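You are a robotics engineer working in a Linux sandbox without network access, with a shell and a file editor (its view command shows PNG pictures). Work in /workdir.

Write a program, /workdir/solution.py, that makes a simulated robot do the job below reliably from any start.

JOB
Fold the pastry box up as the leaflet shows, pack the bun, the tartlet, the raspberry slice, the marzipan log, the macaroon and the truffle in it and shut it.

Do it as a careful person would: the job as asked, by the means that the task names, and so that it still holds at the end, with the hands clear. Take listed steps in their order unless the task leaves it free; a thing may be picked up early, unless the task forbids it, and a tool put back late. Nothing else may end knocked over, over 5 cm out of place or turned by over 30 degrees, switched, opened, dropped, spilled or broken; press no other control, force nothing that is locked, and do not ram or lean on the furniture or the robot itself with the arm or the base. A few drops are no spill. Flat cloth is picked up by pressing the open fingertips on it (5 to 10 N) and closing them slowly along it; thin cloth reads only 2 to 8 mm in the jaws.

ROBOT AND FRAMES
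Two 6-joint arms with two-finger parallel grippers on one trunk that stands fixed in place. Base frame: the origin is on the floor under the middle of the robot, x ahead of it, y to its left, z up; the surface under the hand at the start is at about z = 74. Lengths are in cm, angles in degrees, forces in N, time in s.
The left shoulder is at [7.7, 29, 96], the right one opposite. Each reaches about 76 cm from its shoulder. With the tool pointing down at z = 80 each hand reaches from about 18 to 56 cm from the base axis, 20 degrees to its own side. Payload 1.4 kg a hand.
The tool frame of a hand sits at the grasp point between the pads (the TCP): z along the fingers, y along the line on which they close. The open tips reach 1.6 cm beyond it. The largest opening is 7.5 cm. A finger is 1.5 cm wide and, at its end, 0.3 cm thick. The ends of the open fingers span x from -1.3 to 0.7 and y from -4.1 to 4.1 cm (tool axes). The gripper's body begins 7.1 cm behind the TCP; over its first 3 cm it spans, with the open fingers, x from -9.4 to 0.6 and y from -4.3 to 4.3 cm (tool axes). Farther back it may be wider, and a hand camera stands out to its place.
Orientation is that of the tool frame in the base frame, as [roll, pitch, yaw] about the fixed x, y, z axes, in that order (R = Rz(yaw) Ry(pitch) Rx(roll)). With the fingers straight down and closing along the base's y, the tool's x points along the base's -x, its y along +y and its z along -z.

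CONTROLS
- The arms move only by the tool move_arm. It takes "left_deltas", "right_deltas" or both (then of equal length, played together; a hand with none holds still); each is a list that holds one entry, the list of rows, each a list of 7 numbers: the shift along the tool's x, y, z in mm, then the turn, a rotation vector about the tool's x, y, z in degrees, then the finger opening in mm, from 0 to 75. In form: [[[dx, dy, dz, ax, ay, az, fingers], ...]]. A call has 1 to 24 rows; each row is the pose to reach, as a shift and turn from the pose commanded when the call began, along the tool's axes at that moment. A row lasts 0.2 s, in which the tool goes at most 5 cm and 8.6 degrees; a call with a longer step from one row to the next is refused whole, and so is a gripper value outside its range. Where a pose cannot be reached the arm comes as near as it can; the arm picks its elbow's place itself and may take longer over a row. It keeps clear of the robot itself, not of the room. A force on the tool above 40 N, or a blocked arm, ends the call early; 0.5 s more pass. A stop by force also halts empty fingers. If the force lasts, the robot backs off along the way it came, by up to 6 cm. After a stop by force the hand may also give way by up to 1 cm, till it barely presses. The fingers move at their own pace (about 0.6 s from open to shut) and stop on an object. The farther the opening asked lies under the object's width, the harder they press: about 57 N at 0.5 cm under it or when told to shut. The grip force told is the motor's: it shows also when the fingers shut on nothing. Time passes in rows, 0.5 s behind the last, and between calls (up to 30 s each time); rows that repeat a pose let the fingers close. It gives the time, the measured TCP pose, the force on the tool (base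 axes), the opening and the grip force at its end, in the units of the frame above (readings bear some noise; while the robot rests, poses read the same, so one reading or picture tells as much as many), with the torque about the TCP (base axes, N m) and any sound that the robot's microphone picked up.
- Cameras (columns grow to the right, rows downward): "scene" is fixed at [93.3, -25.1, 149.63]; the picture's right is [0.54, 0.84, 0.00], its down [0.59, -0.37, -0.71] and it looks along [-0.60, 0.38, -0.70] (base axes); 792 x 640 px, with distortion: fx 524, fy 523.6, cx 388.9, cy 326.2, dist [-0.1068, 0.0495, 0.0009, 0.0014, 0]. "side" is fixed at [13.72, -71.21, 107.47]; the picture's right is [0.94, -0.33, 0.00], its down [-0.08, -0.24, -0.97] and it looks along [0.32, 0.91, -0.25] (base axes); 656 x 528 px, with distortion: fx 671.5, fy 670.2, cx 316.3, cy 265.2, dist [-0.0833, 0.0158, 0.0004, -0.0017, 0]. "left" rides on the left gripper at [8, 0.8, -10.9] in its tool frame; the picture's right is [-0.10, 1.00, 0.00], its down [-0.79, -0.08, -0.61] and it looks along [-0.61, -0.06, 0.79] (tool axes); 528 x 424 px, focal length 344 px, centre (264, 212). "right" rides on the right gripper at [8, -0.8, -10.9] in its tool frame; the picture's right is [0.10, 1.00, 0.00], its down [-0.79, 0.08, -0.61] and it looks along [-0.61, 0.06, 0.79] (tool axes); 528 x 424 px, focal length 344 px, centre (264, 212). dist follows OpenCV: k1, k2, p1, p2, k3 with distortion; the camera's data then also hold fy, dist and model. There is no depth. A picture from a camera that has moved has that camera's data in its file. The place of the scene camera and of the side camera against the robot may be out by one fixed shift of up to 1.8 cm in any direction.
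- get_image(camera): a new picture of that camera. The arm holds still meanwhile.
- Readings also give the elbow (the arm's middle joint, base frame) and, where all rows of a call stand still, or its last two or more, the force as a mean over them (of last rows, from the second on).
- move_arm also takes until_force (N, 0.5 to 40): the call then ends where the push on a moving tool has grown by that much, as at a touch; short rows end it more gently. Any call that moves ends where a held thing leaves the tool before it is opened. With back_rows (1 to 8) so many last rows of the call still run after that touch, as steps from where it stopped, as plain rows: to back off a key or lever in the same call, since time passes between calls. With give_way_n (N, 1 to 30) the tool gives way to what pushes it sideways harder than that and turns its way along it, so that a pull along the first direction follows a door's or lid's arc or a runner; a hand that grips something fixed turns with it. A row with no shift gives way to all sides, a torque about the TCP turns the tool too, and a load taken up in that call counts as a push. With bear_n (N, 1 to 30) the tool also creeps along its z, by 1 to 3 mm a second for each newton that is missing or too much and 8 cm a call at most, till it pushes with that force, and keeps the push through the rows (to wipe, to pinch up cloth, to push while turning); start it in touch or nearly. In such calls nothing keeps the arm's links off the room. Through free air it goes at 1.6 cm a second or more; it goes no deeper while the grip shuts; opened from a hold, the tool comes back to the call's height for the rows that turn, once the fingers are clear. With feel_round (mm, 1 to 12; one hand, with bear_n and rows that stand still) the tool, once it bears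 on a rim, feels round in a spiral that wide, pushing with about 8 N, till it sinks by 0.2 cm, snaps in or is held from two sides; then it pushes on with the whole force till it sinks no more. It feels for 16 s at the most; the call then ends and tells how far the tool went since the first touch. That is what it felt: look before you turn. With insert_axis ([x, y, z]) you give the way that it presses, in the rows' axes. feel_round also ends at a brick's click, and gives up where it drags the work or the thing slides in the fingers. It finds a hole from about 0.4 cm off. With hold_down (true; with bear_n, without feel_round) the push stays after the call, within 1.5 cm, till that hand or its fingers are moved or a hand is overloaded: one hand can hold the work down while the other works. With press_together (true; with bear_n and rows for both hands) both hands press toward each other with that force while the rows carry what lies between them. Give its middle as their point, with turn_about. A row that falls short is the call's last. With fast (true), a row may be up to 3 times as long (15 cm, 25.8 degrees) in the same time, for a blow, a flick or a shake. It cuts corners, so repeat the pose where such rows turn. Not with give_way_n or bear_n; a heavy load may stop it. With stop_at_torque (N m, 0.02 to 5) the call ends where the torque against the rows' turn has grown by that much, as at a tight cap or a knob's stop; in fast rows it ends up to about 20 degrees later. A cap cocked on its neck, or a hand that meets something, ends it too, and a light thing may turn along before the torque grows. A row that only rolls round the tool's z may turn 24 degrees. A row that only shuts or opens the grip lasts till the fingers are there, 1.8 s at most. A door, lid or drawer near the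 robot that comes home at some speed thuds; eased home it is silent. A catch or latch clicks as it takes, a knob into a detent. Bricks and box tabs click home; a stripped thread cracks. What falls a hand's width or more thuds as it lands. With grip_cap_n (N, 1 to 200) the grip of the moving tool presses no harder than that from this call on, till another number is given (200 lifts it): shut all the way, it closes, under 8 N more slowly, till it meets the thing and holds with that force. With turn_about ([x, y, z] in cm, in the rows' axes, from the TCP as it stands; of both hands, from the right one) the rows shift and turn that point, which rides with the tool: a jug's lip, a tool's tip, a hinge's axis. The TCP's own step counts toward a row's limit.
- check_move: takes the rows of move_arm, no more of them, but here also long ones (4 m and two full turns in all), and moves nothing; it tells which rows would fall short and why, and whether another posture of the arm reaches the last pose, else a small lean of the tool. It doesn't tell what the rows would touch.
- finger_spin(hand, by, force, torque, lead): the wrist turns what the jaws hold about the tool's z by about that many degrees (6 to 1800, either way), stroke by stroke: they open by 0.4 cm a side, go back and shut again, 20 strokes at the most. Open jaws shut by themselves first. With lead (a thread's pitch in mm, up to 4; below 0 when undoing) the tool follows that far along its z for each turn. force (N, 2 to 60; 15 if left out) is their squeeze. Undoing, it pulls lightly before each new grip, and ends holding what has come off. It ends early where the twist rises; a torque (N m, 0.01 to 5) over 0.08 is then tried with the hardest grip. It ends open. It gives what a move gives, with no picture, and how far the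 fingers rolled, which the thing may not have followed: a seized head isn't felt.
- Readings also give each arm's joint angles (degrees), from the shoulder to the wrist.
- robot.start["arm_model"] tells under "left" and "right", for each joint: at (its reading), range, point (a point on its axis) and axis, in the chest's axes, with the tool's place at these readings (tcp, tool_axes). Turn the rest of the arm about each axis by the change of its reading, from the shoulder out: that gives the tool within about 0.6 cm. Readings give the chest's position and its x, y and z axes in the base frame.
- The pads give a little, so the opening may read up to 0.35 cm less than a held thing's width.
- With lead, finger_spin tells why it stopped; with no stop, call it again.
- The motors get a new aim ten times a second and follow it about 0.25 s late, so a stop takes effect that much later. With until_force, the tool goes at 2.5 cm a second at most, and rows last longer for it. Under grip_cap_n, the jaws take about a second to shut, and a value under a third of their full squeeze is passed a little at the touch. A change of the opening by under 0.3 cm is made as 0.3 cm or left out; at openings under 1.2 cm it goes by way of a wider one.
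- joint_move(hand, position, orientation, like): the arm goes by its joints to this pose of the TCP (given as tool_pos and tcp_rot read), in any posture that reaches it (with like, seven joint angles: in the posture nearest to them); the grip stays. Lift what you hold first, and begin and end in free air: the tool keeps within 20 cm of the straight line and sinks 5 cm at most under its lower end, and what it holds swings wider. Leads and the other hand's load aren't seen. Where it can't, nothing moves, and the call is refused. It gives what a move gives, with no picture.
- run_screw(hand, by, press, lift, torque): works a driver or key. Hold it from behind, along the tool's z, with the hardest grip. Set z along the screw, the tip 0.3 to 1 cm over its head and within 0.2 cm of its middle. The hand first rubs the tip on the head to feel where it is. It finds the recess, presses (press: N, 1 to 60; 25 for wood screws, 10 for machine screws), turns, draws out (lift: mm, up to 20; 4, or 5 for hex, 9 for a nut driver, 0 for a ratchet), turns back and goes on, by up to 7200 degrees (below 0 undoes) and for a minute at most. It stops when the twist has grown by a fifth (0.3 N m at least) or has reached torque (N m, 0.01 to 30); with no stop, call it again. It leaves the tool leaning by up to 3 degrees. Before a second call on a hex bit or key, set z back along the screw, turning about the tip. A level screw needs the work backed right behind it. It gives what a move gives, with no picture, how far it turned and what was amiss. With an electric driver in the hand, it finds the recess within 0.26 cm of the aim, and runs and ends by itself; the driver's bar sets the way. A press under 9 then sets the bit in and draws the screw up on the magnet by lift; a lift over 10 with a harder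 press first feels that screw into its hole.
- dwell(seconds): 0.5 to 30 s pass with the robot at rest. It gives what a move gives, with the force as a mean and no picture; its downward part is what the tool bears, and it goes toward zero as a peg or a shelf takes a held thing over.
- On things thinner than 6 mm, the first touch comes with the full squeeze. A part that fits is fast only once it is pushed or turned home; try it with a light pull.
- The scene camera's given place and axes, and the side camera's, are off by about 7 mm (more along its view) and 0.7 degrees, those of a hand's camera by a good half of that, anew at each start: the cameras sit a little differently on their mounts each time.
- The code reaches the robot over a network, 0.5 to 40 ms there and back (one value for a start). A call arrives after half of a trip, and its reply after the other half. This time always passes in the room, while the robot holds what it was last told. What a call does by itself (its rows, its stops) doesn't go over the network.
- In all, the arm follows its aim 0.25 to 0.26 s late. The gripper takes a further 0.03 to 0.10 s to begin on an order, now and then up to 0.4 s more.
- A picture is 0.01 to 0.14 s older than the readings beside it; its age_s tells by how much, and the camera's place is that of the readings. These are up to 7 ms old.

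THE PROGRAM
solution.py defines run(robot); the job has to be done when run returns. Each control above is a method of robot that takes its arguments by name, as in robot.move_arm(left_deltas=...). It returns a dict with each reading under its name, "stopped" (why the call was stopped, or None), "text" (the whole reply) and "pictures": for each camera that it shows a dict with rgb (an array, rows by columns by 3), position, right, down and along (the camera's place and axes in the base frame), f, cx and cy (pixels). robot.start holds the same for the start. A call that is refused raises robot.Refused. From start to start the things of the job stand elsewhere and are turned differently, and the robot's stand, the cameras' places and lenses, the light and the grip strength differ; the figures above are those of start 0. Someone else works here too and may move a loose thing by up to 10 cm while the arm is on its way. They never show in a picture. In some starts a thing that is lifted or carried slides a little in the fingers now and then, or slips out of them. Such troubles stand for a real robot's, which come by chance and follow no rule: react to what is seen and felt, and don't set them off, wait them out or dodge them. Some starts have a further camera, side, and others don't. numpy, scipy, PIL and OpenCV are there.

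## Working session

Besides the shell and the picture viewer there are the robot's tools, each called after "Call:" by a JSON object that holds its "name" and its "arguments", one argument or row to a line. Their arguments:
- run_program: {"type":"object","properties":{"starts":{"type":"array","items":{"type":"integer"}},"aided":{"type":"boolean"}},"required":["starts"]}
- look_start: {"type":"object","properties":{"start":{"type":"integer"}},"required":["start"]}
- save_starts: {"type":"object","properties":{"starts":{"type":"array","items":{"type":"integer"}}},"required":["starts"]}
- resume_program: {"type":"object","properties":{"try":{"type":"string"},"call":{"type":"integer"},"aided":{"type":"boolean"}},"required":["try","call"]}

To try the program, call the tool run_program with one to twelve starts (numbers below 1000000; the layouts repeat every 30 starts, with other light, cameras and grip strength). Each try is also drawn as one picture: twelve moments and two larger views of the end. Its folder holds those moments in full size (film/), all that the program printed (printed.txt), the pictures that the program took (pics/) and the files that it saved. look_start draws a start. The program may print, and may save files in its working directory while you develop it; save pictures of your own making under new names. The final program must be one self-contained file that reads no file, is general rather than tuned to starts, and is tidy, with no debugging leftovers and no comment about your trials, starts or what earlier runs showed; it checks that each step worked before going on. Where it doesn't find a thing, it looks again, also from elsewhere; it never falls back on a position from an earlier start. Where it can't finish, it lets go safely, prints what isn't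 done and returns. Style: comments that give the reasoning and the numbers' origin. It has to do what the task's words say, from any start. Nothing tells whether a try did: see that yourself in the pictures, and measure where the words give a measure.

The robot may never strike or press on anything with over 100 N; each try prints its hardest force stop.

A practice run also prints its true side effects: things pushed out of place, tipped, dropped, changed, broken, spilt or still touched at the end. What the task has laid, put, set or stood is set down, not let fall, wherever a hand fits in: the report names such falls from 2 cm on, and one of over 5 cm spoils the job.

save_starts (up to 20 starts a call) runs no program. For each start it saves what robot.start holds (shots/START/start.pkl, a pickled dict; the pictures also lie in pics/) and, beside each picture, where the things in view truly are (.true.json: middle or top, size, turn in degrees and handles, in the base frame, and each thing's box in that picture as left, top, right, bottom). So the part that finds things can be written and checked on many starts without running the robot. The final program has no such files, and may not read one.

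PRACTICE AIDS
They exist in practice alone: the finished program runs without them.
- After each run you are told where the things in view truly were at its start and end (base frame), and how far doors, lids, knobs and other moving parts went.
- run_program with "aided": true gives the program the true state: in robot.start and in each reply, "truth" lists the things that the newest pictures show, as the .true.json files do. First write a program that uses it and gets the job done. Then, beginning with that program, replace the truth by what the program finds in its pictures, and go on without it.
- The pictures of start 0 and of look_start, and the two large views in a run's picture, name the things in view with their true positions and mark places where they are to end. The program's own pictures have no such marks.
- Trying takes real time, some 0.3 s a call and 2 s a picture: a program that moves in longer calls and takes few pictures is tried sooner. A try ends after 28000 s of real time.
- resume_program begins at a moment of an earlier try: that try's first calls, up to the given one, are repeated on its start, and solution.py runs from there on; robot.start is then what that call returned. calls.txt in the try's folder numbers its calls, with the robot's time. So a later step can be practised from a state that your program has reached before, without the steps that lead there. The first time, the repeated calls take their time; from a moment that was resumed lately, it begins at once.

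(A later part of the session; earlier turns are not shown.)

Call:
{"name": "run_program", "arguments": {
  "starts": [14,26,7,22,3,13],
  "aided": true
}}

```text
start 14: the program ran to its end; ended at 1714 s after 715 calls; force stops 0; side effects: none; picture: runs/066_start14/film.png
truly, at the start (base frame, cm): pastry box middle [41.2, 24.9, 74.1], turned -86.0 degrees; bun middle [27.3, 1.1, 75.8], turned 9.0 degrees; pastry box inside top [41.3, 24.9, 74.3], turned -86.0 degrees; tartlet middle [36.8, 2.6, 75.6], turned 9.0 degrees; raspberry slice middle [28.6, -7.3, 75.7], turned 9.0 degrees; marzipan log middle [38.1, -5.8, 75.9], turned 9.0 degrees; macaroon middle [29.8, -15.7, 75.9], turned 9.0 degrees; truffle middle [39.3, -14.3, 75.9], turned 9.0 degrees; pastry board middle [33.3, -6.6, 74.4], turned 9.0 degrees; pastry box front wall middle [30.6, 24.1, 74.1], turned to -0.0 degrees (shut 90.0, open 0.0); pastry box wall top middle [27.9, 23.9, 74.1], turned to -0.0 degrees (shut 90.0, open 0.0); pastry box right front ear middle [31.3, 12.5, 74.1], turned to -0.0 degrees (shut 90.0, open 0.0); pastry box right side middle [42.0, 13.3, 74.1], turned to 0.0 degrees (shut 90.0, open 0.0); pastry box inner wall middle [25.2, 23.7, 74.1], turned to 0.0 degrees (shut 90.0, open 0.0); pastry box left front ear middle [29.6, 35.6, 74.1], turned to -0.0 degrees (shut 90.0, open 0.0); pastry box left side middle [40.3, 36.4, 74.1], turned to 0.0 degrees (shut 90.0, open 0.0)
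truly, at the end (base frame, cm): pastry box middle [38.8, 20.3, 74.1], turned 2.0 degrees; bun middle [27.3, 1.0, 75.8], turned 8.0 degrees; pastry box inside top [38.7, 20.5, 74.3], turned 2.0 degrees; tartlet middle [36.8, 2.4, 75.6], turned 8.0 degrees; raspberry slice middle [28.5, -7.4, 75.7], turned 8.0 degrees; marzipan log middle [38.0, -6.0, 75.9], turned 8.0 degrees; macaroon middle [29.8, -15.8, 75.9], turned 8.0 degrees; truffle middle [39.3, -14.4, 75.9], turned 8.0 degrees; pastry box lid middle [38.5, 29.6, 85.3], turned to 52.5 degrees (shut 90.0, open 0.0); pastry box lid flap middle [38.6, 26.1, 93.7], turned to 46.0 degrees (shut 90.0, open 0.0); pastry box left lid wing middle [29.8, 27.5, 85.2], turned to 88.5 degrees (shut 90.0, open 0.0); pastry box right lid wing middle [47.1, 28.0, 85.2], turned to 92.3 degrees (shut 90.0, open 0.0); pastry box back wall middle [38.5, 30.0, 76.0], turned to 51.4 degrees (shut 90.0, open 0.0); pastry box left back ear middle [32.0, 28.0, 76.6], turned to 88.1 degrees (shut 90.0, open 0.0); pastry box right back ear middle [45.0, 28.4, 76.6], turned to 88.8 degrees (shut 90.0, open 0.0); pastry box left side middle [29.6, 20.0, 76.6], turned to 89.0 degrees (shut 90.0, open 0.0)
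truly, parts that move: pastry box front wall turns from 90 (shut) to 0 (open) degrees: -0 at the start, -2.1 to 94.1 on the way, 89.5 at the end; pastry box wall top turns from 90 (shut) to 0 (open) degrees: -0 at the start, -0.2 to 101.1 on the way, 81.7 at the end; pastry box right front ear turns from 90 (shut) to 0 (open) degrees: -0 at the start, -6 to 129.6 on the way, 89.6 at the end; pastry box right side turns from 90 (shut) to 0 (open) degrees: 0 at the start, 0 to 138.7 on the way, 88.7 at the end; pastry box inner wall turns from 90 (shut) to 0 (open) degrees: 0 at the start, -0.1 to 109.1 on the way, 97.3 at the end; pastry box left front ear turns from 90 (shut) to 0 (open) degrees: -0 at the start, -4.7 to 128.7 on the way, 89.6 at the end; pastry box left side turns from 90 (shut) to 0 (open) degrees: 0 at the start, 0 to 137.8 on the way, 89 at the end; pastry box back wall turns from 90 (shut) to 0 (open) degrees: -0 at the start, -0.8 to 83.6 on the way, 51.4 at the end

start 26: the program ran to its end; ended at 2172 s after 895 calls; force stops 1, the hardest at 40 N; side effects: none; picture: runs/066_start26/film.png
truly, at the start (base frame, cm): pastry box middle [46.3, 25.8, 74.1], turned 11.0 degrees; bun middle [34.9, -7.4, 75.8], turned 61.0 degrees; pastry box inside top [46.3, 25.9, 74.3], turned 11.0 degrees; tartlet middle [39.6, 1.0, 75.6], turned 61.0 degrees; raspberry slice middle [42.4, -11.5, 75.7], turned 61.0 degrees; marzipan log middle [47.0, -3.1, 75.9], turned 61.0 degrees; macaroon middle [49.8, -15.6, 75.9], turned 61.0 degrees; truffle middle [54.5, -7.2, 75.9], turned 61.0 degrees; pastry box left front ear middle [37.0, 13.0, 74.1], turned to -0.0 degrees (shut 90.0, open 0.0); pastry box left side middle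 [34.9, 23.6, 74.1], turned to 0.0 degrees (shut 90.0, open 0.0); pastry box front wall middle [48.3, 15.4, 74.1], turned to -0.0 degrees (shut 90.0, open 0.0); pastry box wall top middle [48.9, 12.7, 74.1], turned to -0.0 degrees (shut 90.0, open 0.0); pastry box left back ear middle [32.9, 33.9, 74.1], turned to 0.0 degrees (shut 90.0, open 0.0); pastry box inner wall middle [49.4, 10.1, 74.1], turned to -0.0 degrees (shut 90.0, open 0.0); pastry box back wall middle [44.3, 36.2, 74.1], turned to -0.0 degrees (shut 90.0, open 0.0); pastry board middle [44.7, -7.3, 74.4], turned 61.0 degrees
truly, at the end (base frame, cm): pastry box middle [37.6, 21.8, 74.1], turned 8.0 degrees; bun middle [34.9, -7.4, 75.8], turned 61.0 degrees; pastry box inside top [37.6, 21.9, 74.3], turned 8.0 degrees; tartlet middle [39.6, 1.0, 75.6], turned 61.0 degrees; raspberry slice middle [42.4, -11.5, 75.7], turned 61.0 degrees; marzipan log middle [47.0, -3.1, 75.9], turned 61.0 degrees; macaroon middle [49.8, -15.6, 75.9], turned 61.0 degrees; truffle middle [54.5, -7.3, 75.9], turned 61.0 degrees; pastry box lid flap middle [34.7, 41.9, 90.6], turned to 79.3 degrees (shut 90.0, open 0.0); pastry box lid middle [35.3, 38.3, 83.2], turned to 7.7 degrees (shut 90.0, open 0.0); pastry box right lid wing middle [44.0, 38.3, 84.7], turned to 90.0 degrees (shut 90.0, open 0.0); pastry box left lid wing middle [26.8, 35.9, 84.7], turned to 90.4 degrees (shut 90.0, open 0.0); pastry box right back ear middle [43.2, 30.4, 76.8], turned to 91.0 degrees (shut 90.0, open 0.0); pastry box back wall middle [36.2, 31.6, 75.8], turned to 42.2 degrees (shut 90.0, open 0.0); pastry box left back ear middle [29.8, 28.6, 76.8], turned to 89.7 degrees (shut 90.0, open 0.0); pastry box right side middle [46.9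, 23.1, 76.6], turned to 83.8 degrees (shut 90.0, open 0.0)
truly, parts that move: pastry box left front ear turns from 90 (shut) to 0 (open) degrees: -0 at the start, -4.3 to 128.9 on the way, 81.5 at the end; pastry box left side turns from 90 (shut) to 0 (open) degrees: 0 at the start, 0 to 137.6 on the way, 83.8 at the end; pastry box front wall turns from 90 (shut) to 0 (open) degrees: -0 at the start, -2.4 to 94 on the way, 47.9 at the end; pastry box wall top turns from 90 (shut) to 0 (open) degrees: -0 at the start, -0.3 to 103.7 on the way, 54.9 at the end; pastry box left back ear turns from 90 (shut) to 0 (open) degrees: 0 at the start, -4.5 to 151.2 on the way, 89.7 at the end; pastry box inner wall turns from 90 (shut) to 0 (open) degrees: -0 at the start, -0.6 to 109.4 on the way, 58 at the end; pastry box back wall turns from 90 (shut) to 0 (open) degrees: -0 at the start, -1 to 43.8 on the way, 42.2 at the end; pastry box right side turns from 90 (shut) to 0 (open) degrees: 0 at the start, 0 to 136.6 on the way, 83.8 at the end

start 7: the program ran to its end; ended at 601 s after 269 calls; force stops 2, the hardest at 40 N; side effects: none; picture: runs/066_start7/film.png
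truly, at the start (base frame, cm): pastry box middle [34.0, 19.3, 74.1], turned 24.0 degrees; bun middle [58.5, -15.4, 75.8], turned -63.0 degrees; pastry box inside top [33.9, 19.5, 74.3], turned 24.0 degrees; tartlet middle [62.8, -23.9, 75.6], turned -63.0 degrees; raspberry slice middle [50.9, -19.2, 75.7], turned -63.0 degrees; marzipan log middle [55.3, -27.8, 75.9], turned -63.0 degrees; macaroon middle [43.3, -23.1, 75.9], turned -63.0 degrees; truffle middle [47.7, -31.7, 75.9], turned -63.0 degrees; pastry box left front ear middle [27.8, 4.8, 74.1], turned to -0.0 degrees (shut 90.0, open 0.0); pastry box left side middle [23.4, 14.6, 74.1], turned to 0.0 degrees (shut 90.0, open 0.0); pastry box front wall middle [38.3, 9.7, 74.1], turned to -0.0 degrees (shut 90.0, open 0.0); pastry box wall top middle [39.4, 7.2, 74.1], turned to -0.0 degrees (shut 90.0, open 0.0); pastry box inner wall middle [40.5, 4.7, 74.1], turned to -0.0 degrees (shut 90.0, open 0.0); pastry box left back ear middle [19.2, 24.3, 74.1], turned to 0.0 degrees (shut 90.0, open 0.0); pastry box right front ear middle [48.9, 14.2, 74.1], turned to -0.0 degrees (shut 90.0, open 0.0); pastry box back wall middle [29.7, 29.0, 74.1], turned to -0.0 degrees (shut 90.0, open 0.0)
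truly, at the end (base frame, cm): pastry box middle [38.2, 30.0, 74.1], turned 4.0 degrees; bun middle [58.5, -15.4, 75.8], turned -63.0 degrees; pastry box inside top [38.2, 30.2, 74.3], turned 4.0 degrees; tartlet middle [62.8, -23.9, 75.6], turned -63.0 degrees; raspberry slice middle [50.9, -19.2, 75.7], turned -63.0 degrees; marzipan log middle [55.3, -27.8, 75.9], turned -63.0 degrees; macaroon middle [43.3, -23.1, 75.9], turned -63.0 degrees; truffle middle [47.7, -31.7, 75.9], turned -63.0 degrees; pastry box back wall middle [37.5, 40.6, 74.2], turned to 0.0 degrees (shut 90.0, open 0.0); pastry box right back ear middle [47.0, 41.2, 76.5], turned to -1.0 degrees (shut 90.0, open 0.0); pastry box left back ear middle [27.9, 39.8, 76.5], turned to -1.2 degrees (shut 90.0, open 0.0); pastry box lid middle [36.7, 50.6, 74.2], turned to -0.0 degrees (shut 90.0, open 0.0); pastry box right side middle [47.7, 30.7, 76.5], turned to 81.9 degrees (shut 90.0, open 0.0); pastry box left side middle [28.7, 29.3, 76.5], turned to 79.8 degrees (shut 90.0, open 0.0); pastry box right lid wing middle [47.2, 51.7, 74.2], turned to 0.2 degrees (shut 90.0, open 0.0); pastry box left lid wing middle [26.2, 50.1, 74.2], turned to 0.0 degrees (shut 90.0, open 0.0)
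truly, parts that move: pastry box left front ear turns from 90 (shut) to 0 (open) degrees: -0 at the start, -2.8 to 0.1 on the way, -1.2 at the end; pastry box left side turns from 90 (shut) to 0 (open) degrees: 0 at the start, 0 to 136.5 on the way, 79.8 at the end; pastry box front wall turns from 90 (shut) to 0 (open) degrees: -0 at the start, -0 to 0.2 on the way, 0.2 at the end; pastry box wall top turns from 90 (shut) to 0 (open) degrees: -0 at the start, -0 to -0 on the way, -0 at the end; pastry box inner wall turns from 90 (shut) to 0 (open) degrees: -0 at the start, -0 to -0 on the way, -0 at the end; pastry box left back ear turns from 90 (shut) to 0 (open) degrees: 0 at the start, -3 to 0.2 on the way, -1.2 at the end; pastry box right front ear turns from 90 (shut) to 0 (open) degrees: -0 at the start, -7.9 to -0 on the way, -0.9 at the end; pastry box back wall turns from 90 (shut) to 0 (open) degrees: -0 at the start, -0.2 to 0.2 on the way, 0 at the end

start 22: the program ran to its end; ended at 2260 s after 896 calls; force stops 0; side effects: none; picture: runs/066_start22/film.png
truly, at the start (base frame, cm): pastry box middle [40.8, 15.5, 74.1], turned -17.0 degrees; bun middle [51.7, -13.5, 75.8], turned -70.0 degrees; pastry box inside top [40.9, 15.7, 74.3], turned -17.0 degrees; tartlet middle [54.9, -22.6, 75.6], turned -70.0 degrees; raspberry slice middle [43.7, -16.4, 75.7], turned -70.0 degrees; marzipan log middle [46.9, -25.4, 75.9], turned -70.0 degrees; macaroon middle [35.7, -19.3, 75.9], turned -70.0 degrees; truffle middle [38.9, -28.3, 75.9], turned -70.0 degrees; pastry board middle [45.3, -20.9, 74.4], turned -70.0 degrees; pastry box left front ear middle [26.7, 8.5, 74.1], turned to -0.0 degrees (shut 90.0, open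 0.0); pastry box wall top middle [37.0, 2.8, 74.1], turned to -0.0 degrees (shut 90.0, open 0.0); pastry box front wall middle [37.8, 5.4, 74.1], turned to -0.0 degrees (shut 90.0, open 0.0); pastry box inner wall middle [36.3, 0.2, 74.1], turned to -0.0 degrees (shut 90.0, open 0.0); pastry box left side middle [29.8, 18.8, 74.1], turned to 0.0 degrees (shut 90.0, open 0.0); pastry box right front ear middle [48.8, 1.9, 74.1], turned to -0.0 degrees (shut 90.0, open 0.0); pastry box left back ear middle [32.8, 28.9, 74.1], turned to 0.0 degrees (shut 90.0, open 0.0)
truly, at the end (base frame, cm): pastry box middle [37.7, 27.9, 74.1], turned 5.0 degrees; bun middle [51.7, -13.5, 75.8], turned -70.0 degrees; pastry box inside top [37.7, 28.1, 74.3], turned 5.0 degrees; tartlet middle [54.9, -22.6, 75.6], turned -70.0 degrees; raspberry slice middle [43.7, -16.4, 75.7], turned -70.0 degrees; marzipan log middle [46.9, -25.4, 75.9], turned -70.0 degrees; macaroon middle [35.7, -19.3, 75.9], turned -70.0 degrees; truffle middle [38.9, -28.3, 75.9], turned -70.0 degrees; pastry box left lid wing middle [27.7, 43.1, 84.3], turned to 89.0 degrees (shut 90.0, open 0.0); pastry box lid flap middle [36.0, 49.1, 89.9], turned to 79.3 degrees (shut 90.0, open 0.0); pastry box lid middle [36.3, 44.9, 82.8], turned to 5.1 degrees (shut 90.0, open 0.0); pastry box left back ear middle [30.2, 35.1, 76.9], turned to 89.9 degrees (shut 90.0, open 0.0); pastry box back wall middle [36.9, 37.8, 75.7], turned to 41.0 degrees (shut 90.0, open 0.0); pastry box right lid wing middle [45.1, 44.5, 84.3], turned to 89.8 degrees (shut 90.0, open 0.0); pastry box left side middle [28.2, 27.1, 76.5], turned to 81.0 degrees (shut 90.0, open 0.0); pastry box right back ear middle [43.9, 36.2, 76.9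], turned to 90.6 degrees (shut 90.0, open 0.0)
truly, parts that move: pastry box left front ear turns from 90 (shut) to 0 (open) degrees: -0 at the start, -2.2 to 128.9 on the way, 77.8 at the end; pastry box wall top turns from 90 (shut) to 0 (open) degrees: -0 at the start, -0.3 to 104.9 on the way, 52.3 at the end; pastry box front wall turns from 90 (shut) to 0 (open) degrees: -0 at the start, -1.8 to 94.5 on the way, 43.1 at the end; pastry box inner wall turns from 90 (shut) to 0 (open) degrees: -0 at the start, -0.8 to 109.8 on the way, 58.6 at the end; pastry box left side turns from 90 (shut) to 0 (open) degrees: 0 at the start, 0 to 136.1 on the way, 81 at the end; pastry box right front ear turns from 90 (shut) to 0 (open) degrees: -0 at the start, -7.9 to 129 on the way, 77.5 at the end; pastry box left back ear turns from 90 (shut) to 0 (open) degrees: 0 at the start, -2.4 to 151.7 on the way, 89.9 at the end; pastry box back wall turns from 90 (shut) to 0 (open) degrees: -0 at the start, -0.2 to 44.2 on the way, 41 at the end

start 3: the program ran to its end; ended at 2038 s after 809 calls; force stops 0; side effects: none; picture: runs/066_start3/film.png
truly, at the start (base frame, cm): pastry box middle [37.6, 29.9, 74.1], turned -104.0 degrees; bun middle [43.6, 3.5, 75.8], turned -17.0 degrees; pastry box inside top [37.7, 29.8, 74.3], turned -104.0 degrees; tartlet middle [52.8, 0.7, 75.6], turned -17.0 degrees; raspberry slice middle [41.1, -4.6, 75.7], turned -17.0 degrees; marzipan log middle [50.3, -7.4, 75.9], turned -17.0 degrees; macaroon middle [38.6, -12.7, 75.9], turned -17.0 degrees; truffle middle [47.8, -15.6, 75.9], turned -17.0 degrees; pastry box right side middle [34.8, 18.6, 74.1], turned to 0.0 degrees (shut 90.0, open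 0.0); pastry box right front ear middle [24.4, 21.2, 74.1], turned to -0.0 degrees (shut 90.0, open 0.0); pastry box front wall middle [27.3, 32.4, 74.1], turned to -0.0 degrees (shut 90.0, open 0.0); pastry box wall top middle [24.6, 33.0, 74.1], turned to -0.0 degrees (shut 90.0, open 0.0); pastry box right back ear middle [45.0, 16.2, 74.1], turned to 0.0 degrees (shut 90.0, open 0.0); pastry box inner wall middle [22.0, 33.7, 74.1], turned to 0.0 degrees (shut 90.0, open 0.0); pastry box back wall middle [47.8, 27.4, 74.1], turned to -0.0 degrees (shut 90.0, open 0.0); pastry box left side middle [40.3, 41.1, 74.1], turned to 0.0 degrees (shut 90.0, open 0.0)
truly, at the end (base frame, cm): pastry box middle [37.5, 28.2, 74.1], turned 8.0 degrees; bun middle [43.6, 3.5, 75.8], turned -17.0 degrees; pastry box inside top [37.5, 28.3, 74.3], turned 8.0 degrees; tartlet middle [52.8, 0.7, 75.6], turned -17.0 degrees; raspberry slice middle [41.1, -4.6, 75.7], turned -17.0 degrees; marzipan log middle [50.3, -7.4, 75.9], turned -17.0 degrees; macaroon middle [38.6, -12.7, 75.9], turned -17.0 degrees; truffle middle [47.8, -15.6, 75.9], turned -17.0 degrees; pastry box left lid wing middle [26.8, 42.6, 84.4], turned to 89.5 degrees (shut 90.0, open 0.0); pastry box lid flap middle [34.8, 48.8, 90.3], turned to 78.8 degrees (shut 90.0, open 0.0); pastry box lid middle [35.3, 44.9, 83.0], turned to 8.2 degrees (shut 90.0, open 0.0); pastry box left back ear middle [29.8, 35.0, 76.8], turned to 90.0 degrees (shut 90.0, open 0.0); pastry box back wall middle [36.2, 38.1, 75.7], turned to 40.2 degrees (shut 90.0, open 0.0); pastry box right lid wing middle [44.1, 44.9, 84.4], turned to 87.9 degrees (shut 90.0, open 0.0); pastry box left side middle [28.2, 26.9, 76.6], turned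 to 84.0 degrees (shut 90.0, open 0.0); pastry box right back ear middle [43.1, 36.8, 76.8], turned to 90.0 degrees (shut 90.0, open 0.0)
truly, parts that move: pastry box right side turns from 90 (shut) to 0 (open) degrees: 0 at the start, 0 to 138.9 on the way, 84 at the end; pastry box right front ear turns from 90 (shut) to 0 (open) degrees: -0 at the start, -6.4 to 129.6 on the way, 81.9 at the end; pastry box front wall turns from 90 (shut) to 0 (open) degrees: -0 at the start, -2.7 to 94.1 on the way, 48.7 at the end; pastry box wall top turns from 90 (shut) to 0 (open) degrees: -0 at the start, -0.2 to 103.1 on the way, 53 at the end; pastry box right back ear turns from 90 (shut) to 0 (open) degrees: 0 at the start, -6.5 to 152.2 on the way, 90 at the end; pastry box inner wall turns from 90 (shut) to 0 (open) degrees: 0 at the start, 0 to 110.2 on the way, 60.3 at the end; pastry box back wall turns from 90 (shut) to 0 (open) degrees: -0 at the start, -0.6 to 42.4 on the way, 40.2 at the end; pastry box left side turns from 90 (shut) to 0 (open) degrees: 0 at the start, 0 to 138.9 on the way, 84 at the end

start 13: the program ran to its end; ended at 1518 s after 649 calls; force stops 0; side effects: none; picture: runs/066_start13/film.png
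truly, at the start (base frame, cm): pastry box middle [45.7, 24.9, 74.1], turned -1.0 degrees; bun middle [53.2, -25.6, 75.8], turned 120.0 degrees; pastry box inside top [45.7, 25.0, 74.3], turned -1.0 degrees; tartlet middle [48.4, -17.3, 75.6], turned 120.0 degrees; raspberry slice middle [60.6, -21.3, 75.7], turned 120.0 degrees; marzipan log middle [55.7, -13.0, 75.9], turned 120.0 degrees; macaroon middle [67.9, -17.0, 75.9], turned 120.0 degrees; truffle middle [63.1, -8.7, 75.9], turned 120.0 degrees; pastry box left front ear middle [33.9, 14.4, 74.1], turned to -0.0 degrees (shut 90.0, open 0.0); pastry box inner wall middle [45.3, 8.9, 74.1], turned to -0.0 degrees (shut 90.0, open 0.0); pastry box wall top middle [45.3, 11.5, 74.1], turned to -0.0 degrees (shut 90.0, open 0.0); pastry box front wall middle [45.4, 14.3, 74.1], turned to -0.0 degrees (shut 90.0, open 0.0); pastry box left side middle [34.1, 25.2, 74.1], turned to 0.0 degrees (shut 90.0, open 0.0); pastry box right front ear middle [57.0, 13.8, 74.1], turned to -0.0 degrees (shut 90.0, open 0.0); pastry box left back ear middle [34.4, 35.7, 74.1], turned to 0.0 degrees (shut 90.0, open 0.0); pastry box right side middle [57.2, 24.6, 74.1], turned to 0.0 degrees (shut 90.0, open 0.0)
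truly, at the end (base frame, cm): pastry box middle [40.8, 23.5, 74.1], turned 1.0 degrees; bun middle [53.2, -25.6, 75.8], turned 120.0 degrees; pastry box inside top [40.8, 23.7, 74.3], turned 1.0 degrees; tartlet middle [48.4, -17.3, 75.6], turned 120.0 degrees; raspberry slice middle [60.6, -21.3, 75.7], turned 120.0 degrees; marzipan log middle [55.7, -13.0, 75.9], turned 120.0 degrees; macaroon middle [67.9, -17.0, 75.9], turned 120.0 degrees; truffle middle [63.1, -8.7, 75.9], turned 120.0 degrees; pastry box right back ear middle [47.6, 31.5, 77.0], turned to 89.3 degrees (shut 90.0, open 0.0); pastry box right side middle [50.3, 23.7, 76.5], turned to 80.5 degrees (shut 90.0, open 0.0); pastry box inner wall middle [40.9, 14.4, 79.8], turned to 70.9 degrees (shut 90.0, open 0.0); pastry box right front ear middle [47.6, 15.3, 77.0], turned to 80.5 degrees (shut 90.0, open 0.0); pastry box wall top middle [40.9, 12.4, 78.3], turned to 26.4 degrees (shut 90.0, open 0.0); pastry box left back ear middle [33.8, 31.3, 77.0], turned to 88.9 degrees (shut 90.0, open 0.0); pastry box back wall middle [40.6, 34.1, 74.2], turned to 0.2 degrees (shut 90.0, open 0.0); pastry box front wall middle [40.9, 13.9, 76.1], turned to 53.3 degrees (shut 90.0, open 0.0)
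truly, parts that move: pastry box left front ear turns from 90 (shut) to 0 (open) degrees: -0 at the start, -2.9 to 128.4 on the way, 80.1 at the end; pastry box inner wall turns from 90 (shut) to 0 (open) degrees: -0 at the start, -0 to 121.5 on the way, 70.9 at the end; pastry box wall top turns from 90 (shut) to 0 (open) degrees: -0 at the start, -1.6 to 100.2 on the way, 26.4 at the end; pastry box front wall turns from 90 (shut) to 0 (open) degrees: -0 at the start, -1.4 to 94.2 on the way, 53.3 at the end; pastry box left side turns from 90 (shut) to 0 (open) degrees: 0 at the start, 0 to 136.6 on the way, 80 at the end; pastry box right front ear turns from 90 (shut) to 0 (open) degrees: -0 at the start, -5.5 to 129.3 on the way, 80.5 at the end; pastry box left back ear turns from 90 (shut) to 0 (open) degrees: 0 at the start, -3.1 to 151.7 on the way, 88.9 at the end; pastry box right side turns from 90 (shut) to 0 (open) degrees: 0 at the start, 0 to 137.2 on the way, 80.5 at the end
```

```bash
cd /workdir; python dev/sum.py 066
```

```text
#### 066_start13 
 [bearings 25] 25:pinch →lS=10; 45:pinch →lS=22; 66:overfold →lS=58; 81:slide(41,23,11) →; 94:pinch →rS=8; 114:pinch →rS=14; 135:pinch →rS=20; 155:overfold →rS=58; 169:overfold →rS=82; 183:slide(41,22,13) →; 196:overfold →lS=80; 
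 [sides 210] 210:slide(37,23,-5) →; 
 [rcal 243] →rFE=76,rBE=90,lFE=74,lBE=91; 
 [ears 292] 292:pinch →T=8; 319:scoop →T=50/45,I=0/7; 335:overfold →T=64/58,I=0/7; 
 [hook 349] 354:lift →F=22,T=62/56,I=0/6; 374:raise →F=40,T=63/56,I=2; 395:lock →F=49,T=65/53,I=43/53,lFE=74/80; 426:lock →T=65/53,I=43/53,lFE=74/80; →F=50,T=57,I=53,rFE=76/83,lFE=74/83; 466:lock →F=49,T=55/20,I=33/63,lFE=74/80; 502:lock →F=49,T=60/28,I=37/68,lFE=74/80; 542:lock →F=48/53,T=57/19,I=35/68; 577:lock →F=48/53,T=61/26,I=37/70,lFE=74/80; 614:lock →F=47/53,T=62/26,I=37/71,lFE=74/80; 
!! GiveUp the front wall isn't locked END 649 None
#### 066_start14 
 [bearings 25] 25:pinch →lS=15; 45:pinch →lS=27; 65:overfold →lS=82; 79:pinch →rS=18; 100:overfold →rS=56; 115:overfold →rS=82; 
 [sides 129] 129:slide(36,31,-2) →; 
 [rcal 164] →rFE=75,rBE=91,lFE=75,lBE=93; 
 [ears 211] 211:pinch →T=9; 230:slide(40,28,6) →; 247:scoop →T=49/44,I=0/7; 263:slide(37,27,3) →I=0/7; 277:slide(37,27,-0) →I=0/7; 289:slide(37,27,-3) →I=0/7; 301:overfold →T=63,I=0/6; 
 [hook 315] 315:slide(34,26,6) →I=0/6; 333:lift →F=24,T=60/54,I=-0/6; 353:raise →F=43,T=61/53,I=1/6,lS=82/76; 373:lock click →F=90,T=74/80,I=100; 
 [front 404] 404:slide(38,22,-6) →; 416:pinch →lW=21; 435:overfold →lW=57; 450:overfold →lW=74; 464:flatten →lW=89; 479:slide(37,21,-1) →; 493:pinch →rW=19; 513:overfold →rW=55; 528:overfold →rW=5/81; 543:pinch →rW=81; 564:flatten →rW=94; 
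 [wings 579] 579:pinch →LF=21; 600:overfold →LF=59; 615:overfold →LF=80; 
 [flap 630] 636:lift →B=20,L=-1; 658:raise →B=43,L=9; 
 [back 676] 677:shut 
!!18, 0.7, creases), key=merit)
                   ~~~~~~~~^^^^^^^^^^^^^^^^^^^^^^^^^^^^^^^^^
  File "solution.py", line 704, in find_box
    places = [place for view in views for place in search_box(view, box, span, swing, pitch, 4 - min(len(views), 2), unknown)]
                                                   ~~~~~~~~~~^^^^^^^^^^^^^^^^^^^^^^^^^^^^^^^^^^^^^^^^^^^^^^^^^^^^^^^^^^^^^^^^
  File "solution.py", line 686, in search_box
    step = sample(view.tan, inner) - sample(view.tan, outer)
           ~~~~~~^^^^^^^^^^^^^^^^^
  File "solution.py", line 494, in sample
    return cv2.remap(image, pixels[..., 0], pixels[..., 1], cv2.INTER_LINEAR, borderValue=0)
           ~~~~~~~~~^^^^^^^^^^^^^^^^^^^^^^^^^^^^^^^^^^^^^^^^^^^^^^^^^^^^^^^^^^^^^^^^^^^^^^^^
cv2.error: OpenCV(4.12.0) /io/opencv/modules/imgproc/src/imgwarp.cpp:1703: error: (-215:Assertion failed) !_map1.empty() in function 'remap'


END 715 None
 END 715 None
#### 066_start22 
 [bearings 25] 25:pinch →lS=15; 45:pinch →lS=29; 66:overfold →lS=75; 81:slide(38,22,-3) →; 94:pinch →rS=10; 115:pinch →rS=18; 135:overfold →rS=58; 150:overfold →rS=82; 164:slide(40,22,17) →; 177:overfold →lS=81; 
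 [sides 191] 191:slide(38,22,-1) →; 
 [rcal 224] →rFE=87/76,rBE=90,lFE=74,lBE=91; 
 [ears 271] 271:pinch →T=2,rFE=87/76; 292:pinch →T=7,rFE=87/76; 319:scoop →T=50,rFE=87/76; 335:overfold →T=65,rFE=87/75; 
 [hook 350] 350:slide(37,22,-0) →rFE=87/75; 368:lift →F=21,T=66/61,I=0,rFE=87/76; 388:raise →F=41,T=62/56,I=2,rS=82/76,rFE=87/76; 409:lock →F=90,T=75/70,I=99/108; 
 [front 433] 433:slide(38,23,-5) →T=82/70,I=98/108; 445:pinch →T=82/70,I=98/106,lW=20; 466:overfold →T=82/70,I=98/105,lW=57; 480:overfold →T=82/71,lW=78; 494:flatten →T=82/56,I=98/58,lW=90; 509:slide(37,22,-0) →F=90/54,T=82/56,I=98/58 s0.73; 522:pinch →F=90/54,T=82/56,I=98/58,rW=16; 542:pinch →F=90/53,T=82/56,I=98/58,rW=22; 563:overfold →F=90/53,T=82/56,I=98/58,rW=56; 578:overfold →F=90/53,T=82/56,I=98/58,rW=83; 593:flatten →F=90/53,T=82/56,I=98/58,rW=90; 
 [wings 608] 608:pinch →F=90/53,T=82/56,I=98/58,LF=21,rFE=90/84; 629:overfold →F=90/53,T=82/56,I=98/58,LF=58,rFE=90/84; 644:overfold →F=90/53,T=82/56,I=98/58,LF=82,rFE=90/84; 
 [flap 659] !BLOCKED! →F=90/51,T=82/51,I=98/60,B=2,L=-6/0,rS=90/83,rFE=90/81,lS=90/83,lFE=90/81 ERR-0.1,0.6,-0.0 s0.64; →F=90/51,T=82/51,I=98/60,rS=90/83,rFE=90/81,lS=90/83,lFE=90/81 s0.68; 690:lift →F=90/47,T=82/51,I=98/60,B=26/19,L=-2,rS=90/82,rFE=90/80,lS=90/82,lFE=90/80 ERR-0.1,0.9,1.3 s0.63; 705:slide(37,22,1) →F=90/47,T=82/51,I=98/60,B=26/19,rS=90/82,rFE=90/80,lS=90/82,lFE=90/80 ERR0.1,0.6,0.8 s0.58; →F=90/47,T=82/51,I=98/60,B=26/19,rS=90/82,rFE=90/80,lS=90/82,lFE=90/80 ERR0.2,0.9,0.7 s0.55; →F=90/47,T=82/51,I=98/60,B=26/19,rS=90/82,rFE=90/80,lS=90/82,lFE=90/80 s0.59; 750:raise →F=90/43,T=82/52,I=98/59,B=26/19,rS=90/82,rFE=90/78,lS=90/81,lFE=90/77 ERR0.2,0.6,0.3 s0.59; !the box has been moved! →F=90/43,T=82/52,I=98/59,B=18,L=-1,rS=90/82,rFE=90/78,lS=90/81,lFE=90/77 ERR0.1,0.5,-0.3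; 771:raise →F=90/43,T=82/52,I=98/59,B=47,L=4,rS=90/81,rFE=90/78,lS=90/81,lFE=90/77 s0.69; 
 [back 789] 790:shut →F=90/44,T=82/52,I=98/59,rS=90/81,rFE=90/78,lS=90/81,lFE=90/78 s0.63; !the box has been moved! →F=90/44,T=82/52,I=98/59,B=41,L=7,rS=90/81,rFE=90/78,lS=90/81,lFE=90/78; 815:shut →F=90/44,T=82/52,I=98/59,rS=90/81,rFE=90/78,lS=90/81,lFE=90/78 s0.69; !the box has been moved! →F=90/44,T=82/52,I=98/59,B=41,L=7,rS=90/81,rFE=90/78,lS=90/81,lFE=90/78; 835:shut →F=90/44,T=82/52,I=98/59,rS=90/81,rFE=90/78,lS=90/81,lFE=90/78 ERR-0.7,-0.5,-3.1 s0.62; !the box has been moved! →F=90/44,T=82/52,I=98/59,B=40,L=7,rS=90/81,rFE=90/78,lS=90/81,lFE=90/78 s0.73; 855:shut →F=90/44,T=82/52,I=98/59,rS=90/81,rFE=90/78,lS=90/81,lFE=90/78 s0.68; !the box has been moved! →F=90/44,T=82/52,I=98/59,B=40,L=6,rS=90/81,rFE=90/78,lS=90/81,lFE=90/78 s0.71; 876:shut →F=90/43,T=82/52,I=98/59,rS=90/81,rFE=90/78,lS=90/81,lFE=90/78 s0.65; !the box has been moved! →F=90/43,T=82/52,I=98/59,B=39,L=7,rS=90/81,rFE=90/78,lS=90/81,lFE=90/78; 
!! GiveUp the box isn't shut END 896 None
#### 066_start26 
 [bearings 25] 25:pinch →lS=20; 45:overfold →lS=59; 60:slide(40,29,15) →; 73:pinch !BLOCKED! →rS=10; 93:pinch →rS=19; 114:overfold →rS=59; 128:overfold →rS=83; 142:overfold →rS=83/76,lS=80; 
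 [sides 156] 156:slide(40,28,-3) →rS=83/76; 
 [rcal 188] →rFE=76,rBE=92,lFE=76,lBE=93; 
 [ears 236] 236:pinch →T=9; 256:slide(39,29,-6) →; 275:scoop →T=48; 291:overfold →T=63; 
 [hook 306] 306:slide(38,22,-6) →; 320:slide(39,22,-7) →; 338:lift →F=23,T=61/56,I=-1; 353:slide(38,22,-7) →; 371:raise →F=37/42,T=64/56,I=41/3,rS=83/76; 391:raise →T=64/56,I=41/3,rS=83/76; →F=24/34,T=68/52,I=43/2,rS=83/76; 416:slide(39,20,-11) →F=24/34,T=68/52,I=43/2,rS=83/76; 433:raise →F=24/34,T=68/52,I=43/2,rS=83/76; →F=26/36,T=65/51,I=43/2,rS=83/76; 457:slide(39,21,-11) →F=26/36,T=65/51,I=43/2,rS=83/76; 475:raise →F=26/36,T=65/51,I=43/2,rS=83/76; →F=33,T=56/50,I=2,rS=83/76; 500:slide(39,21,-11) →rS=83/76; 518:raise →F=47,T=58/50,I=-2,rS=83/75; 534:slide(38,21,-11) →T=58/50,rS=83/75; 553:lock →F=90,T=76/70,I=97/108; 
 [front 584] 584:pinch !40N! →T=82/70,I=98/108,lW=-1; 600:pinch →T=82/70,I=98/106,lW=19/24; 620:overfold →T=82/70,I=98/105,lW=59; 635:overfold →T=82/55,I=98/59,lW=76; 649:flatten →T=82/55,I=98/59,lW=92; 664:slide(38,22,-1) →F=90/54,T=82/55,I=98/59 s0.74; 677:pinch !BLOCKED! →F=90/54,T=82/55,I=98/58,rW=18; 697:overfold →F=90/54,T=82/55,I=98/58,rW=58; 712:overfold →F=90/53,T=82/55,I=98/58,rFE=90/84,rW=81; 727:flatten →F=90/53,T=82/55,I=98/58,rFE=90/84,rW=90; 
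 [wings 742] 742:pinch →F=90/53,T=82/55,I=98/58,LF=24,rFE=90/84; 763:overfold →F=90/53,T=82/55,I=98/58,LF=58,rFE=90/84; 778:overfold →F=90/53,T=82/55,I=98/58,LF=81,rFE=90/84; 
 [flap 793] 801:lift →F=90/50,T=82/55,I=98/58,B=21,L=-4,rFE=90/83,lFE=90/83; →F=90/50,T=82/55,I=98/58,rFE=90/83,lFE=90/83 s0.73; 832:raise →F=90/48,T=82/55,I=98/58,B=48,L=3/8,rS=90/84,rFE=90/82,lS=90/84,lFE=90/82 s0.73; 
 [back 852] 853:shut →F=90/48,T=82/55,I=98/58,rS=90/84,rFE=90/82,lS=90/84,lFE=90/82 ERR0.2,-2.7,1.0 s0.57; !the box has been moved! 
!! GiveUp the box can't be made out END 895 None
#### 066_start3 
 [bearings 24] 24:pinch →lS=17; 44:overfold →lS=57; 59:pinch →rS=18; 79:overfold →rS=56; 93:overfold →rS=82; 107:overfold →lS=82; 
 [sides 121] 121:slide(37,29,-0) →; 
 [rcal 156] →rFE=76,rBE=91,lFE=75,lBE=93; 
 [ears 205] 205:pinch →T=8; 230:scoop →T=48; 246:overfold →T=63; 
 [hook 261] 261:slide(36,23,2) →; 279:lift →F=21,T=63,I=1; 299:raise →F=39,T=56,I=56/5; 319:raise →F=46/51,T=57/52,I=35/5,lS=82/76; 340:lock →I=35/5,lS=82/76; →F=45/50,T=68/60,I=3,lS=82/76; 375:slide(37,22,1) →T=68/60,lS=82/76; 392:lock →F=90,T=74,I=98/108; 
 [front 416] 416:slide(38,22,-5) →T=82/70,I=98/108; 429:pinch →T=82/70,I=98/105,lW=20; 450:overfold →T=82/70,I=98/104,lW=64/57; 465:flatten →T=82/56,I=98/59,lW=78; 480:flatten →T=82/56,I=98/59,lW=90; 495:slide(37,22,-1) →F=90/54,T=82/55,I=98/59 s0.73; 508:pinch →F=90/54,T=82/55,I=98/59,rW=13; 528:pinch →F=90/53,T=82/55,I=98/59,rW=18; 549:overfold →F=90/53,T=82/55,I=98/59,rW=56; 564:overfold →F=90/53,T=82/55,I=98/59,rW=83; 579:flatten →F=90/53,T=82/55,I=98/59,rW=87; 
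 [wings 594] 594:pinch →F=90/53,T=82/55,I=98/58,LF=19,rFE=90/84; 615:overfold →F=90/53,T=82/55,I=98/58,LF=57,rFE=90/84; 630:overfold →F=90/53,T=82/55,I=98/58,LF=80,rFE=90/84; 
 [flap 645] 651:lift →F=90/51,T=82/53,I=98/61,B=19,L=-0,rFE=90/83,lFE=90/83; →F=90/51,T=82/53,I=98/61,rFE=90/83,lFE=90/83 s0.70; 688:raise →F=90/49,T=82/52,I=98/61,B=43,L=7,rFE=90/82,lFE=90/82; 
 [back 707] 708:shut →F=90/49,T=82/53,I=98/61,rFE=90/82,lFE=90/82 s0.70; !the box has been moved! →F=90/49,T=82/53,I=98/61,B=43,L=7,rFE=90/82,lFE=90/82; 727:shut →F=90/49,T=82/53,I=98/61,rFE=90/82,lFE=90/82 s0.71; !the box has been moved! →F=90/49,T=82/53,I=98/61,B=43,L=7,rFE=90/82,lFE=90/82; 747:shut →F=90/49,T=82/53,I=98/61,rFE=90/82,lFE=90/82 s0.70; !the box has been moved! →F=90/49,T=82/53,I=98/61,B=42,L=7,rFE=90/82,lFE=90/82; 768:shut →F=90/49,T=82/53,I=98/60,rFE=90/82,lFE=90/82 s0.70; !the box has been moved! →F=90/49,T=82/53,I=98/60,B=40,L=8,rFE=90/82,lFE=90/82; 789:shut →F=90/49,T=82/53,I=98/60,rFE=90/82,lFE=90/82 s0.69; !the box has been moved! →F=90/49,T=82/53,I=98/60,B=38,L=11,rFE=90/82,lFE=90/82; 
!! GiveUp the box isn't shut END 809 None
#### 066_start7 
 [bearings 25] 25:pinch →rS=17; 45:pinch →rS=29; 66:overfold →rS=83; 81:slide(39,20,22) →; 95:pinch !40N! →lS=-1; 111:pinch !40N! →lS=-1; 127:pinch →lS=21; 148:overfold →lS=61/56; 162:overfold →lS=80; 
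 [sides 176] 176:slide(38,29,5) →; !cal right! →; !cal right! →; !cal right! →; 
!! GiveUp the right hand can't make out the box END 269 None
```

```bash
cd /workdir && cat > dev/l.sh <<'E'
#!/bin/bash
# l.sh run_start from to
awk -v a=$2 -v b=$3 '($1+0>=a && $1+0<=b) || ($1=="NOTE" && $2>=a && $2<=b)' /workdir/runs/$1/out.txt | cut -c1-${W:-118}; echo
E
chmod +x dev/l.sh; dev/l.sh 066_start14 384 394; dev/l.sh 066_start22 418 427; dev/l.sh 066_start26 563 576; dev/l.sh 066_start3 401 410; dev/l.sh 066_start13 399 416;  dev/l.sh 066_start13 470 494
```

```text
384 r -0.3,-5.5,4.39 z30,27 o5.56 g1 f-2,-9,6 I=17 lS=84
385 r -0.4,-5.5,4.00 z29,16 o4.81 g4 f-2,-12,11 F=91 T=70 I=26 lS=87
386 r -0.9,-6.0,0.81 z28,3 o3.85 g4 f-5,-14,6 F=90 T=98 I=43 rFE=90 lS=90 lFE=90
   NOTE 387 stopped in row 2 (right hand): the held thing left the tool; the commanded pose is now the measured one
387 r -0.8,-6.2,0.51 z29,2 o3.61 g3 f0,1,1 I=47
388 l -2.8,2.8,0.00 z-0,-27 o0.00 g45 f2,1,22 I=51
388 r -1.0,-6.2,0.30 z27,1 o3.33 g11 f-1,-8,8
389 r -1.0,-6.6,0.34 z28,1 o2.57 g14 f4,1,8 F=89 T=96 I=62
390 r -0.8,-7.5,0.49 z29,-0 o0.83 g60 f4,6,2 F=90 T=71 I=109 lS=88
391 r -0.6,-7.8,1.34 z29,-1 o2.43 g0 f-1,-2,-2 T=78 I=101
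392 r -0.4,-6.3,6.76 z29,8 o6.03 g0 f6,11,-1 T=80 I=100
393 r -0.5,-6.3,12.71 z29,8 o6.03 g0 f2,1,-1
394 r -0.4,-6.2,13.09 z29,8 o6.03 g0 f6,9,1

418 r -0.2,-5.9,4.65 z31,35 o6.14 g2 f3,-4,2 F=93 T=66 I=6 rFE=111 lFE=112
419 r -0.3,-5.8,4.58 z30,28 o5.51 g1 f-3,-11,6 I=12 rFE=112 lS=83
420 r -0.3,-5.8,4.43 z29,17 o4.92 g8 f-6,-19,13 F=92 I=25 lS=85 lFE=112
421 r -0.3,-6.0,4.20 z29,5 o4.28 g17 f-5,-15,15 T=39 I=67 rFE=108 lS=87 lFE=108
422 r -1.1,-6.6,0.39 z27,1 o3.31 g8 f-2,-9,6 F=89 T=91 I=58 rFE=90 lS=89 lFE=90
423 r -1.1,-7.0,0.43 z28,1 o2.60 g10 f1,1,8 T=96 I=62 lS=90
424 r -0.7,-8.0,0.54 z29,-0 o0.84 g53 f2,4,2 F=90 T=70 I=110 lS=88
425 r -0.5,-8.2,1.33 z29,-1 o2.43 g0 f-3,-5,-2 T=70 I=109
426 r -0.2,-6.8,6.96 z30,8 o6.04 g0 f6,10,0
427 r -14.5,-67.9,21.85 z-0,-0 o0.00 g37 f1,-1,0

563 r 0.3,-6.4,4.56 z31,34 o5.86 g2 f1,-6,4 F=92 T=70 I=8 rFE=111 lFE=111
564 r 0.3,-6.3,4.57 z30,27 o5.61 g2 f-1,-12,6 T=68 I=15 lS=84
565 r 0.2,-6.3,4.26 z30,16 o4.84 g7 f-2,-15,11 F=91 T=76 I=20 lS=89
   NOTE 566 stopped in row 10 (right hand): the held thing left the tool; the commanded pose is now the measured one
566 r -0.2,-6.8,0.73 z29,3 o4.06 g2 f1,1,0 F=90 T=97 I=41 rFE=90 lS=90 lFE=90
567 l -2.6,2.5,-0.06 z0,-26 o0.00 g38 f-0,1,19 F=88 I=43
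567 r -0.5,-6.7,0.60 z28,3 o3.88 g6 f1,-7,4
   NOTE 568 stopped in row 5 (right hand): the held thing left the tool; the commanded pose is now the measured one
568 r -0.2,-7.4,0.86 z28,-0 o3.04 g9 f1,1,1 F=89 I=55
569 l -2.6,2.3,-0.08 z0,-27 o0.00 g38 f-3,2,21
569 r -0.5,-7.2,0.62 z28,-0 o3.04 g8 f-2,-12,7
570 r -0.5,-7.5,0.64 z28,0 o2.60 g15 f0,-7,9 T=96 I=62
571 r -0.2,-8.4,0.76 z29,-0 o0.84 g50 f0,2,3 F=90 T=71 I=109 lS=88
572 r -0.2,-8.7,1.21 z29,-1 o2.45 g0 f-0,-1,-3 T=70 I=109
573 r -0.5,-6.9,6.77 z30,8 o6.04 g0 f2,9,-2
574 r -0.8,-7.0,12.89 z29,8 o6.04 g0 f-2,-10,-3
575 r -0.6,-7.1,13.09 z29,8 o6.04 g0 f1,1,-1
576 r -2.3,-67.4,21.65 z0,-0 o0.00 g35 f3,0,0

401 r -0.2,-5.8,4.66 z31,34 o5.86 g1 f4,-1,1 F=92 T=65 I=6 rFE=108 lFE=108
402 r -0.3,-5.7,4.46 z30,27 o5.56 g1 f-3,-13,5 T=66 I=14 lS=84
403 r -0.4,-5.7,3.98 z30,16 o4.72 g2 f-2,-12,12 F=91 T=79 I=16 rFE=109 lS=89 lFE=109
404 r -0.4,-6.1,3.61 z29,4 o3.99 g7 f-3,-12,14 I=34 rFE=104 lS=92 lFE=104
405 r -0.9,-6.5,0.78 z29,1 o3.23 g3 f1,-3,6 F=90 T=98 I=52 rFE=90 lS=90 lFE=90
406 r -1.0,-6.9,0.37 z28,0 o2.65 g10 f-0,-2,8 T=97 I=61
407 r -0.7,-7.9,0.57 z29,-0 o0.84 g54 f2,3,1 T=70 I=110 lS=88
408 r -0.5,-8.1,1.68 z29,-1 o2.44 g0 f-0,-0,-1 I=108
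409 r -0.2,-6.8,6.92 z30,8 o6.05 g0 f5,8,0
410 r -14.6,-67.1,21.71 z-0,-0 o0.00 g39 f2,-1,2

399 r 0.2,-11.4,7.33 z29,39 o7.50 g0 f1,1,-1
400 r 0.3,-9.8,4.30 z29,39 o7.50 g0 f-1,-3,2
401 r 0.3,-6.1,6.71 z30,48 o7.50 g0 f-0,-8,4 F=94 T=48 rFE=110 lFE=109
402 r 0.3,-6.3,6.58 z30,49 o6.85 g2 f-2,-9,-0
403 r 0.0,-5.7,4.91 z29,28 o5.49 g0 f-1,-12,6 T=61 I=14 rFE=116 lS=80 lFE=116 @38.0,24.4,-4.9 t0
404 r -0.0,-5.6,4.93 z29,20 o5.02 g6 f-6,-18,14 F=93 T=60 I=19 rFE=117 lS=81 lFE=117
405 r 0.1,-5.8,4.88 z30,36 o6.14 g1 f1,-4,3 F=92 T=63 I=8 rFE=107 lFE=108
406 r 0.1,-5.8,4.66 z29,28 o5.58 g0 f-2,-10,6 T=64 I=17 lS=83
407 r -0.1,-5.8,4.12 z29,16 o4.77 g1 f-5,-17,10 F=91 T=76 I=20 lS=88 @38.0,24.4,-3.9 t0
408 r -0.1,-6.0,3.66 z30,4 o4.06 g6 f-3,-15,12 T=77 I=36 rFE=104 lS=92 lFE=104
409 r -0.5,-6.9,0.51 z28,1 o2.91 g7 f-3,-12,5 F=89 T=96 I=60 rFE=90 lS=90 lFE=90 lBE=89 @38.0,24.5,-4.9 t0
410 r -0.5,-6.9,0.46 z28,1 o2.57 g10 f3,2,8 I=62
411 r -0.2,-8.0,0.72 z29,0 o0.87 g34 f1,3,1 T=69 I=111 lS=88
412 r 0.1,-7.4,1.91 z30,2 o2.36 g1 f4,10,-3 F=88 T=72 I=89
413 r -0.1,-7.1,7.15 z30,8 o5.98 g0 f3,6,1 F=53 T=53 I=53 rFE=81 lS=81 lFE=81
414 r -2.2,-68.7,21.60 z1,-4 o0.00 g44 f3,-1,2 rS=81
415 r -7.6,-70.9,21.99 z0,-0 o0.00 g45 f-4,4,-4
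416 l -2.9,1.9,7.12 z-0,-28 o0.00 g44 f-1,-1,-1

470 r 0.1,-11.2,7.14 z29,39 o7.50 g0 f-0,-1,-4
471 r 0.1,-9.3,4.63 z29,39 o7.50 g0 f-2,-3,1
472 r 0.1,-6.3,6.88 z30,48 o7.50 g0 f0,-7,4 F=91 T=49 I=53 rFE=96 lFE=96 @39.2,23.0,-3.9 t0
473 r 0.1,-6.5,6.28 z30,49 o6.85 g1 f-0,-7,3
474 r 0.1,-5.8,4.28 z31,27 o5.61 g1 f-1,-9,4 @39.2,23.1,-2.9 t0
475 r -0.2,-6.0,2.77 z30,19 o4.80 g2 f-3,-12,7 I=70 rFE=94 lFE=94
476 r -1.3,-6.2,2.68 z28,34 o5.83 g1 f2,1,-3 F=57 T=48 I=58 rFE=82 lS=81 lFE=82
477 r -1.6,-6.1,2.32 z27,27 o5.58 g1 f-1,-7,-1 F=60 I=56 rFE=83 lFE=83
   NOTE 478 stopped in row 9 (right hand): the held thing left the tool; the commanded pose is now the measured one
478 r -1.5,-6.4,1.53 z27,16 o4.77 g7 f0,1,-0 F=68 T=24 I=82 rFE=85 lFE=85
479 l -2.5,2.4,-0.19 z0,-27 o0.00 g44 f-1,1,18 F=68 rFE=86 lFE=86
479 r -1.7,-6.2,1.41 z26,16 o4.77 g8 f-1,-7,4
480 r -1.7,-6.2,0.77 z26,3 o4.40 g56 f-5,-13,8 F=82 T=-1 I=108 rFE=98 lS=84 lFE=98
481 r -1.6,-6.3,0.66 z26,1 o4.40 g56 f-3,-7,8 F=84 rFE=100 lFE=100
482 r -1.6,-6.4,0.66 z27,2 o4.40 g56 f2,4,9 F=82 I=109 rFE=98 lS=85 lFE=98
483 r -1.2,-7.2,0.75 z27,1 o4.40 g56 f3,7,1 F=76 T=6 rFE=88 lS=86 lFE=88
484 r -1.1,-7.2,0.90 z28,2 o4.40 g55 f3,7,-4
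485 r -0.5,-7.2,6.75 z30,7 o5.98 g0 f1,3,-0 F=59 T=20 I=63 rFE=82 lS=80 lFE=82
486 r -0.7,-6.9,10.27 z29,8 o5.98 g0 f4,8,-0 F=53 lFE=80
487 r -0.6,-7.2,10.34 z29,7 o5.98 g0 f-0,0,-1
488 r -11.2,-69.3,21.88 z-0,-1 o0.00 g44 f3,-1,1 rS=81
489 r -11.2,-69.4,21.84 z-0,-1 o0.00 g45 f2,-1,1
490 l -2.9,1.8,7.13 z-0,-28 o0.00 g44 f2,0,-3
491 l -3.2,1.7,10.36 z-1,-28 o0.00 g44 f5,2,-2
492 l -3.0,1.8,10.58 z-1,-28 o0.00 g45 f0,0,-1
493 l -8.4,-13.6,16.91 z12,8 o0.00 g44 f4,-3,0 rFE=80
```

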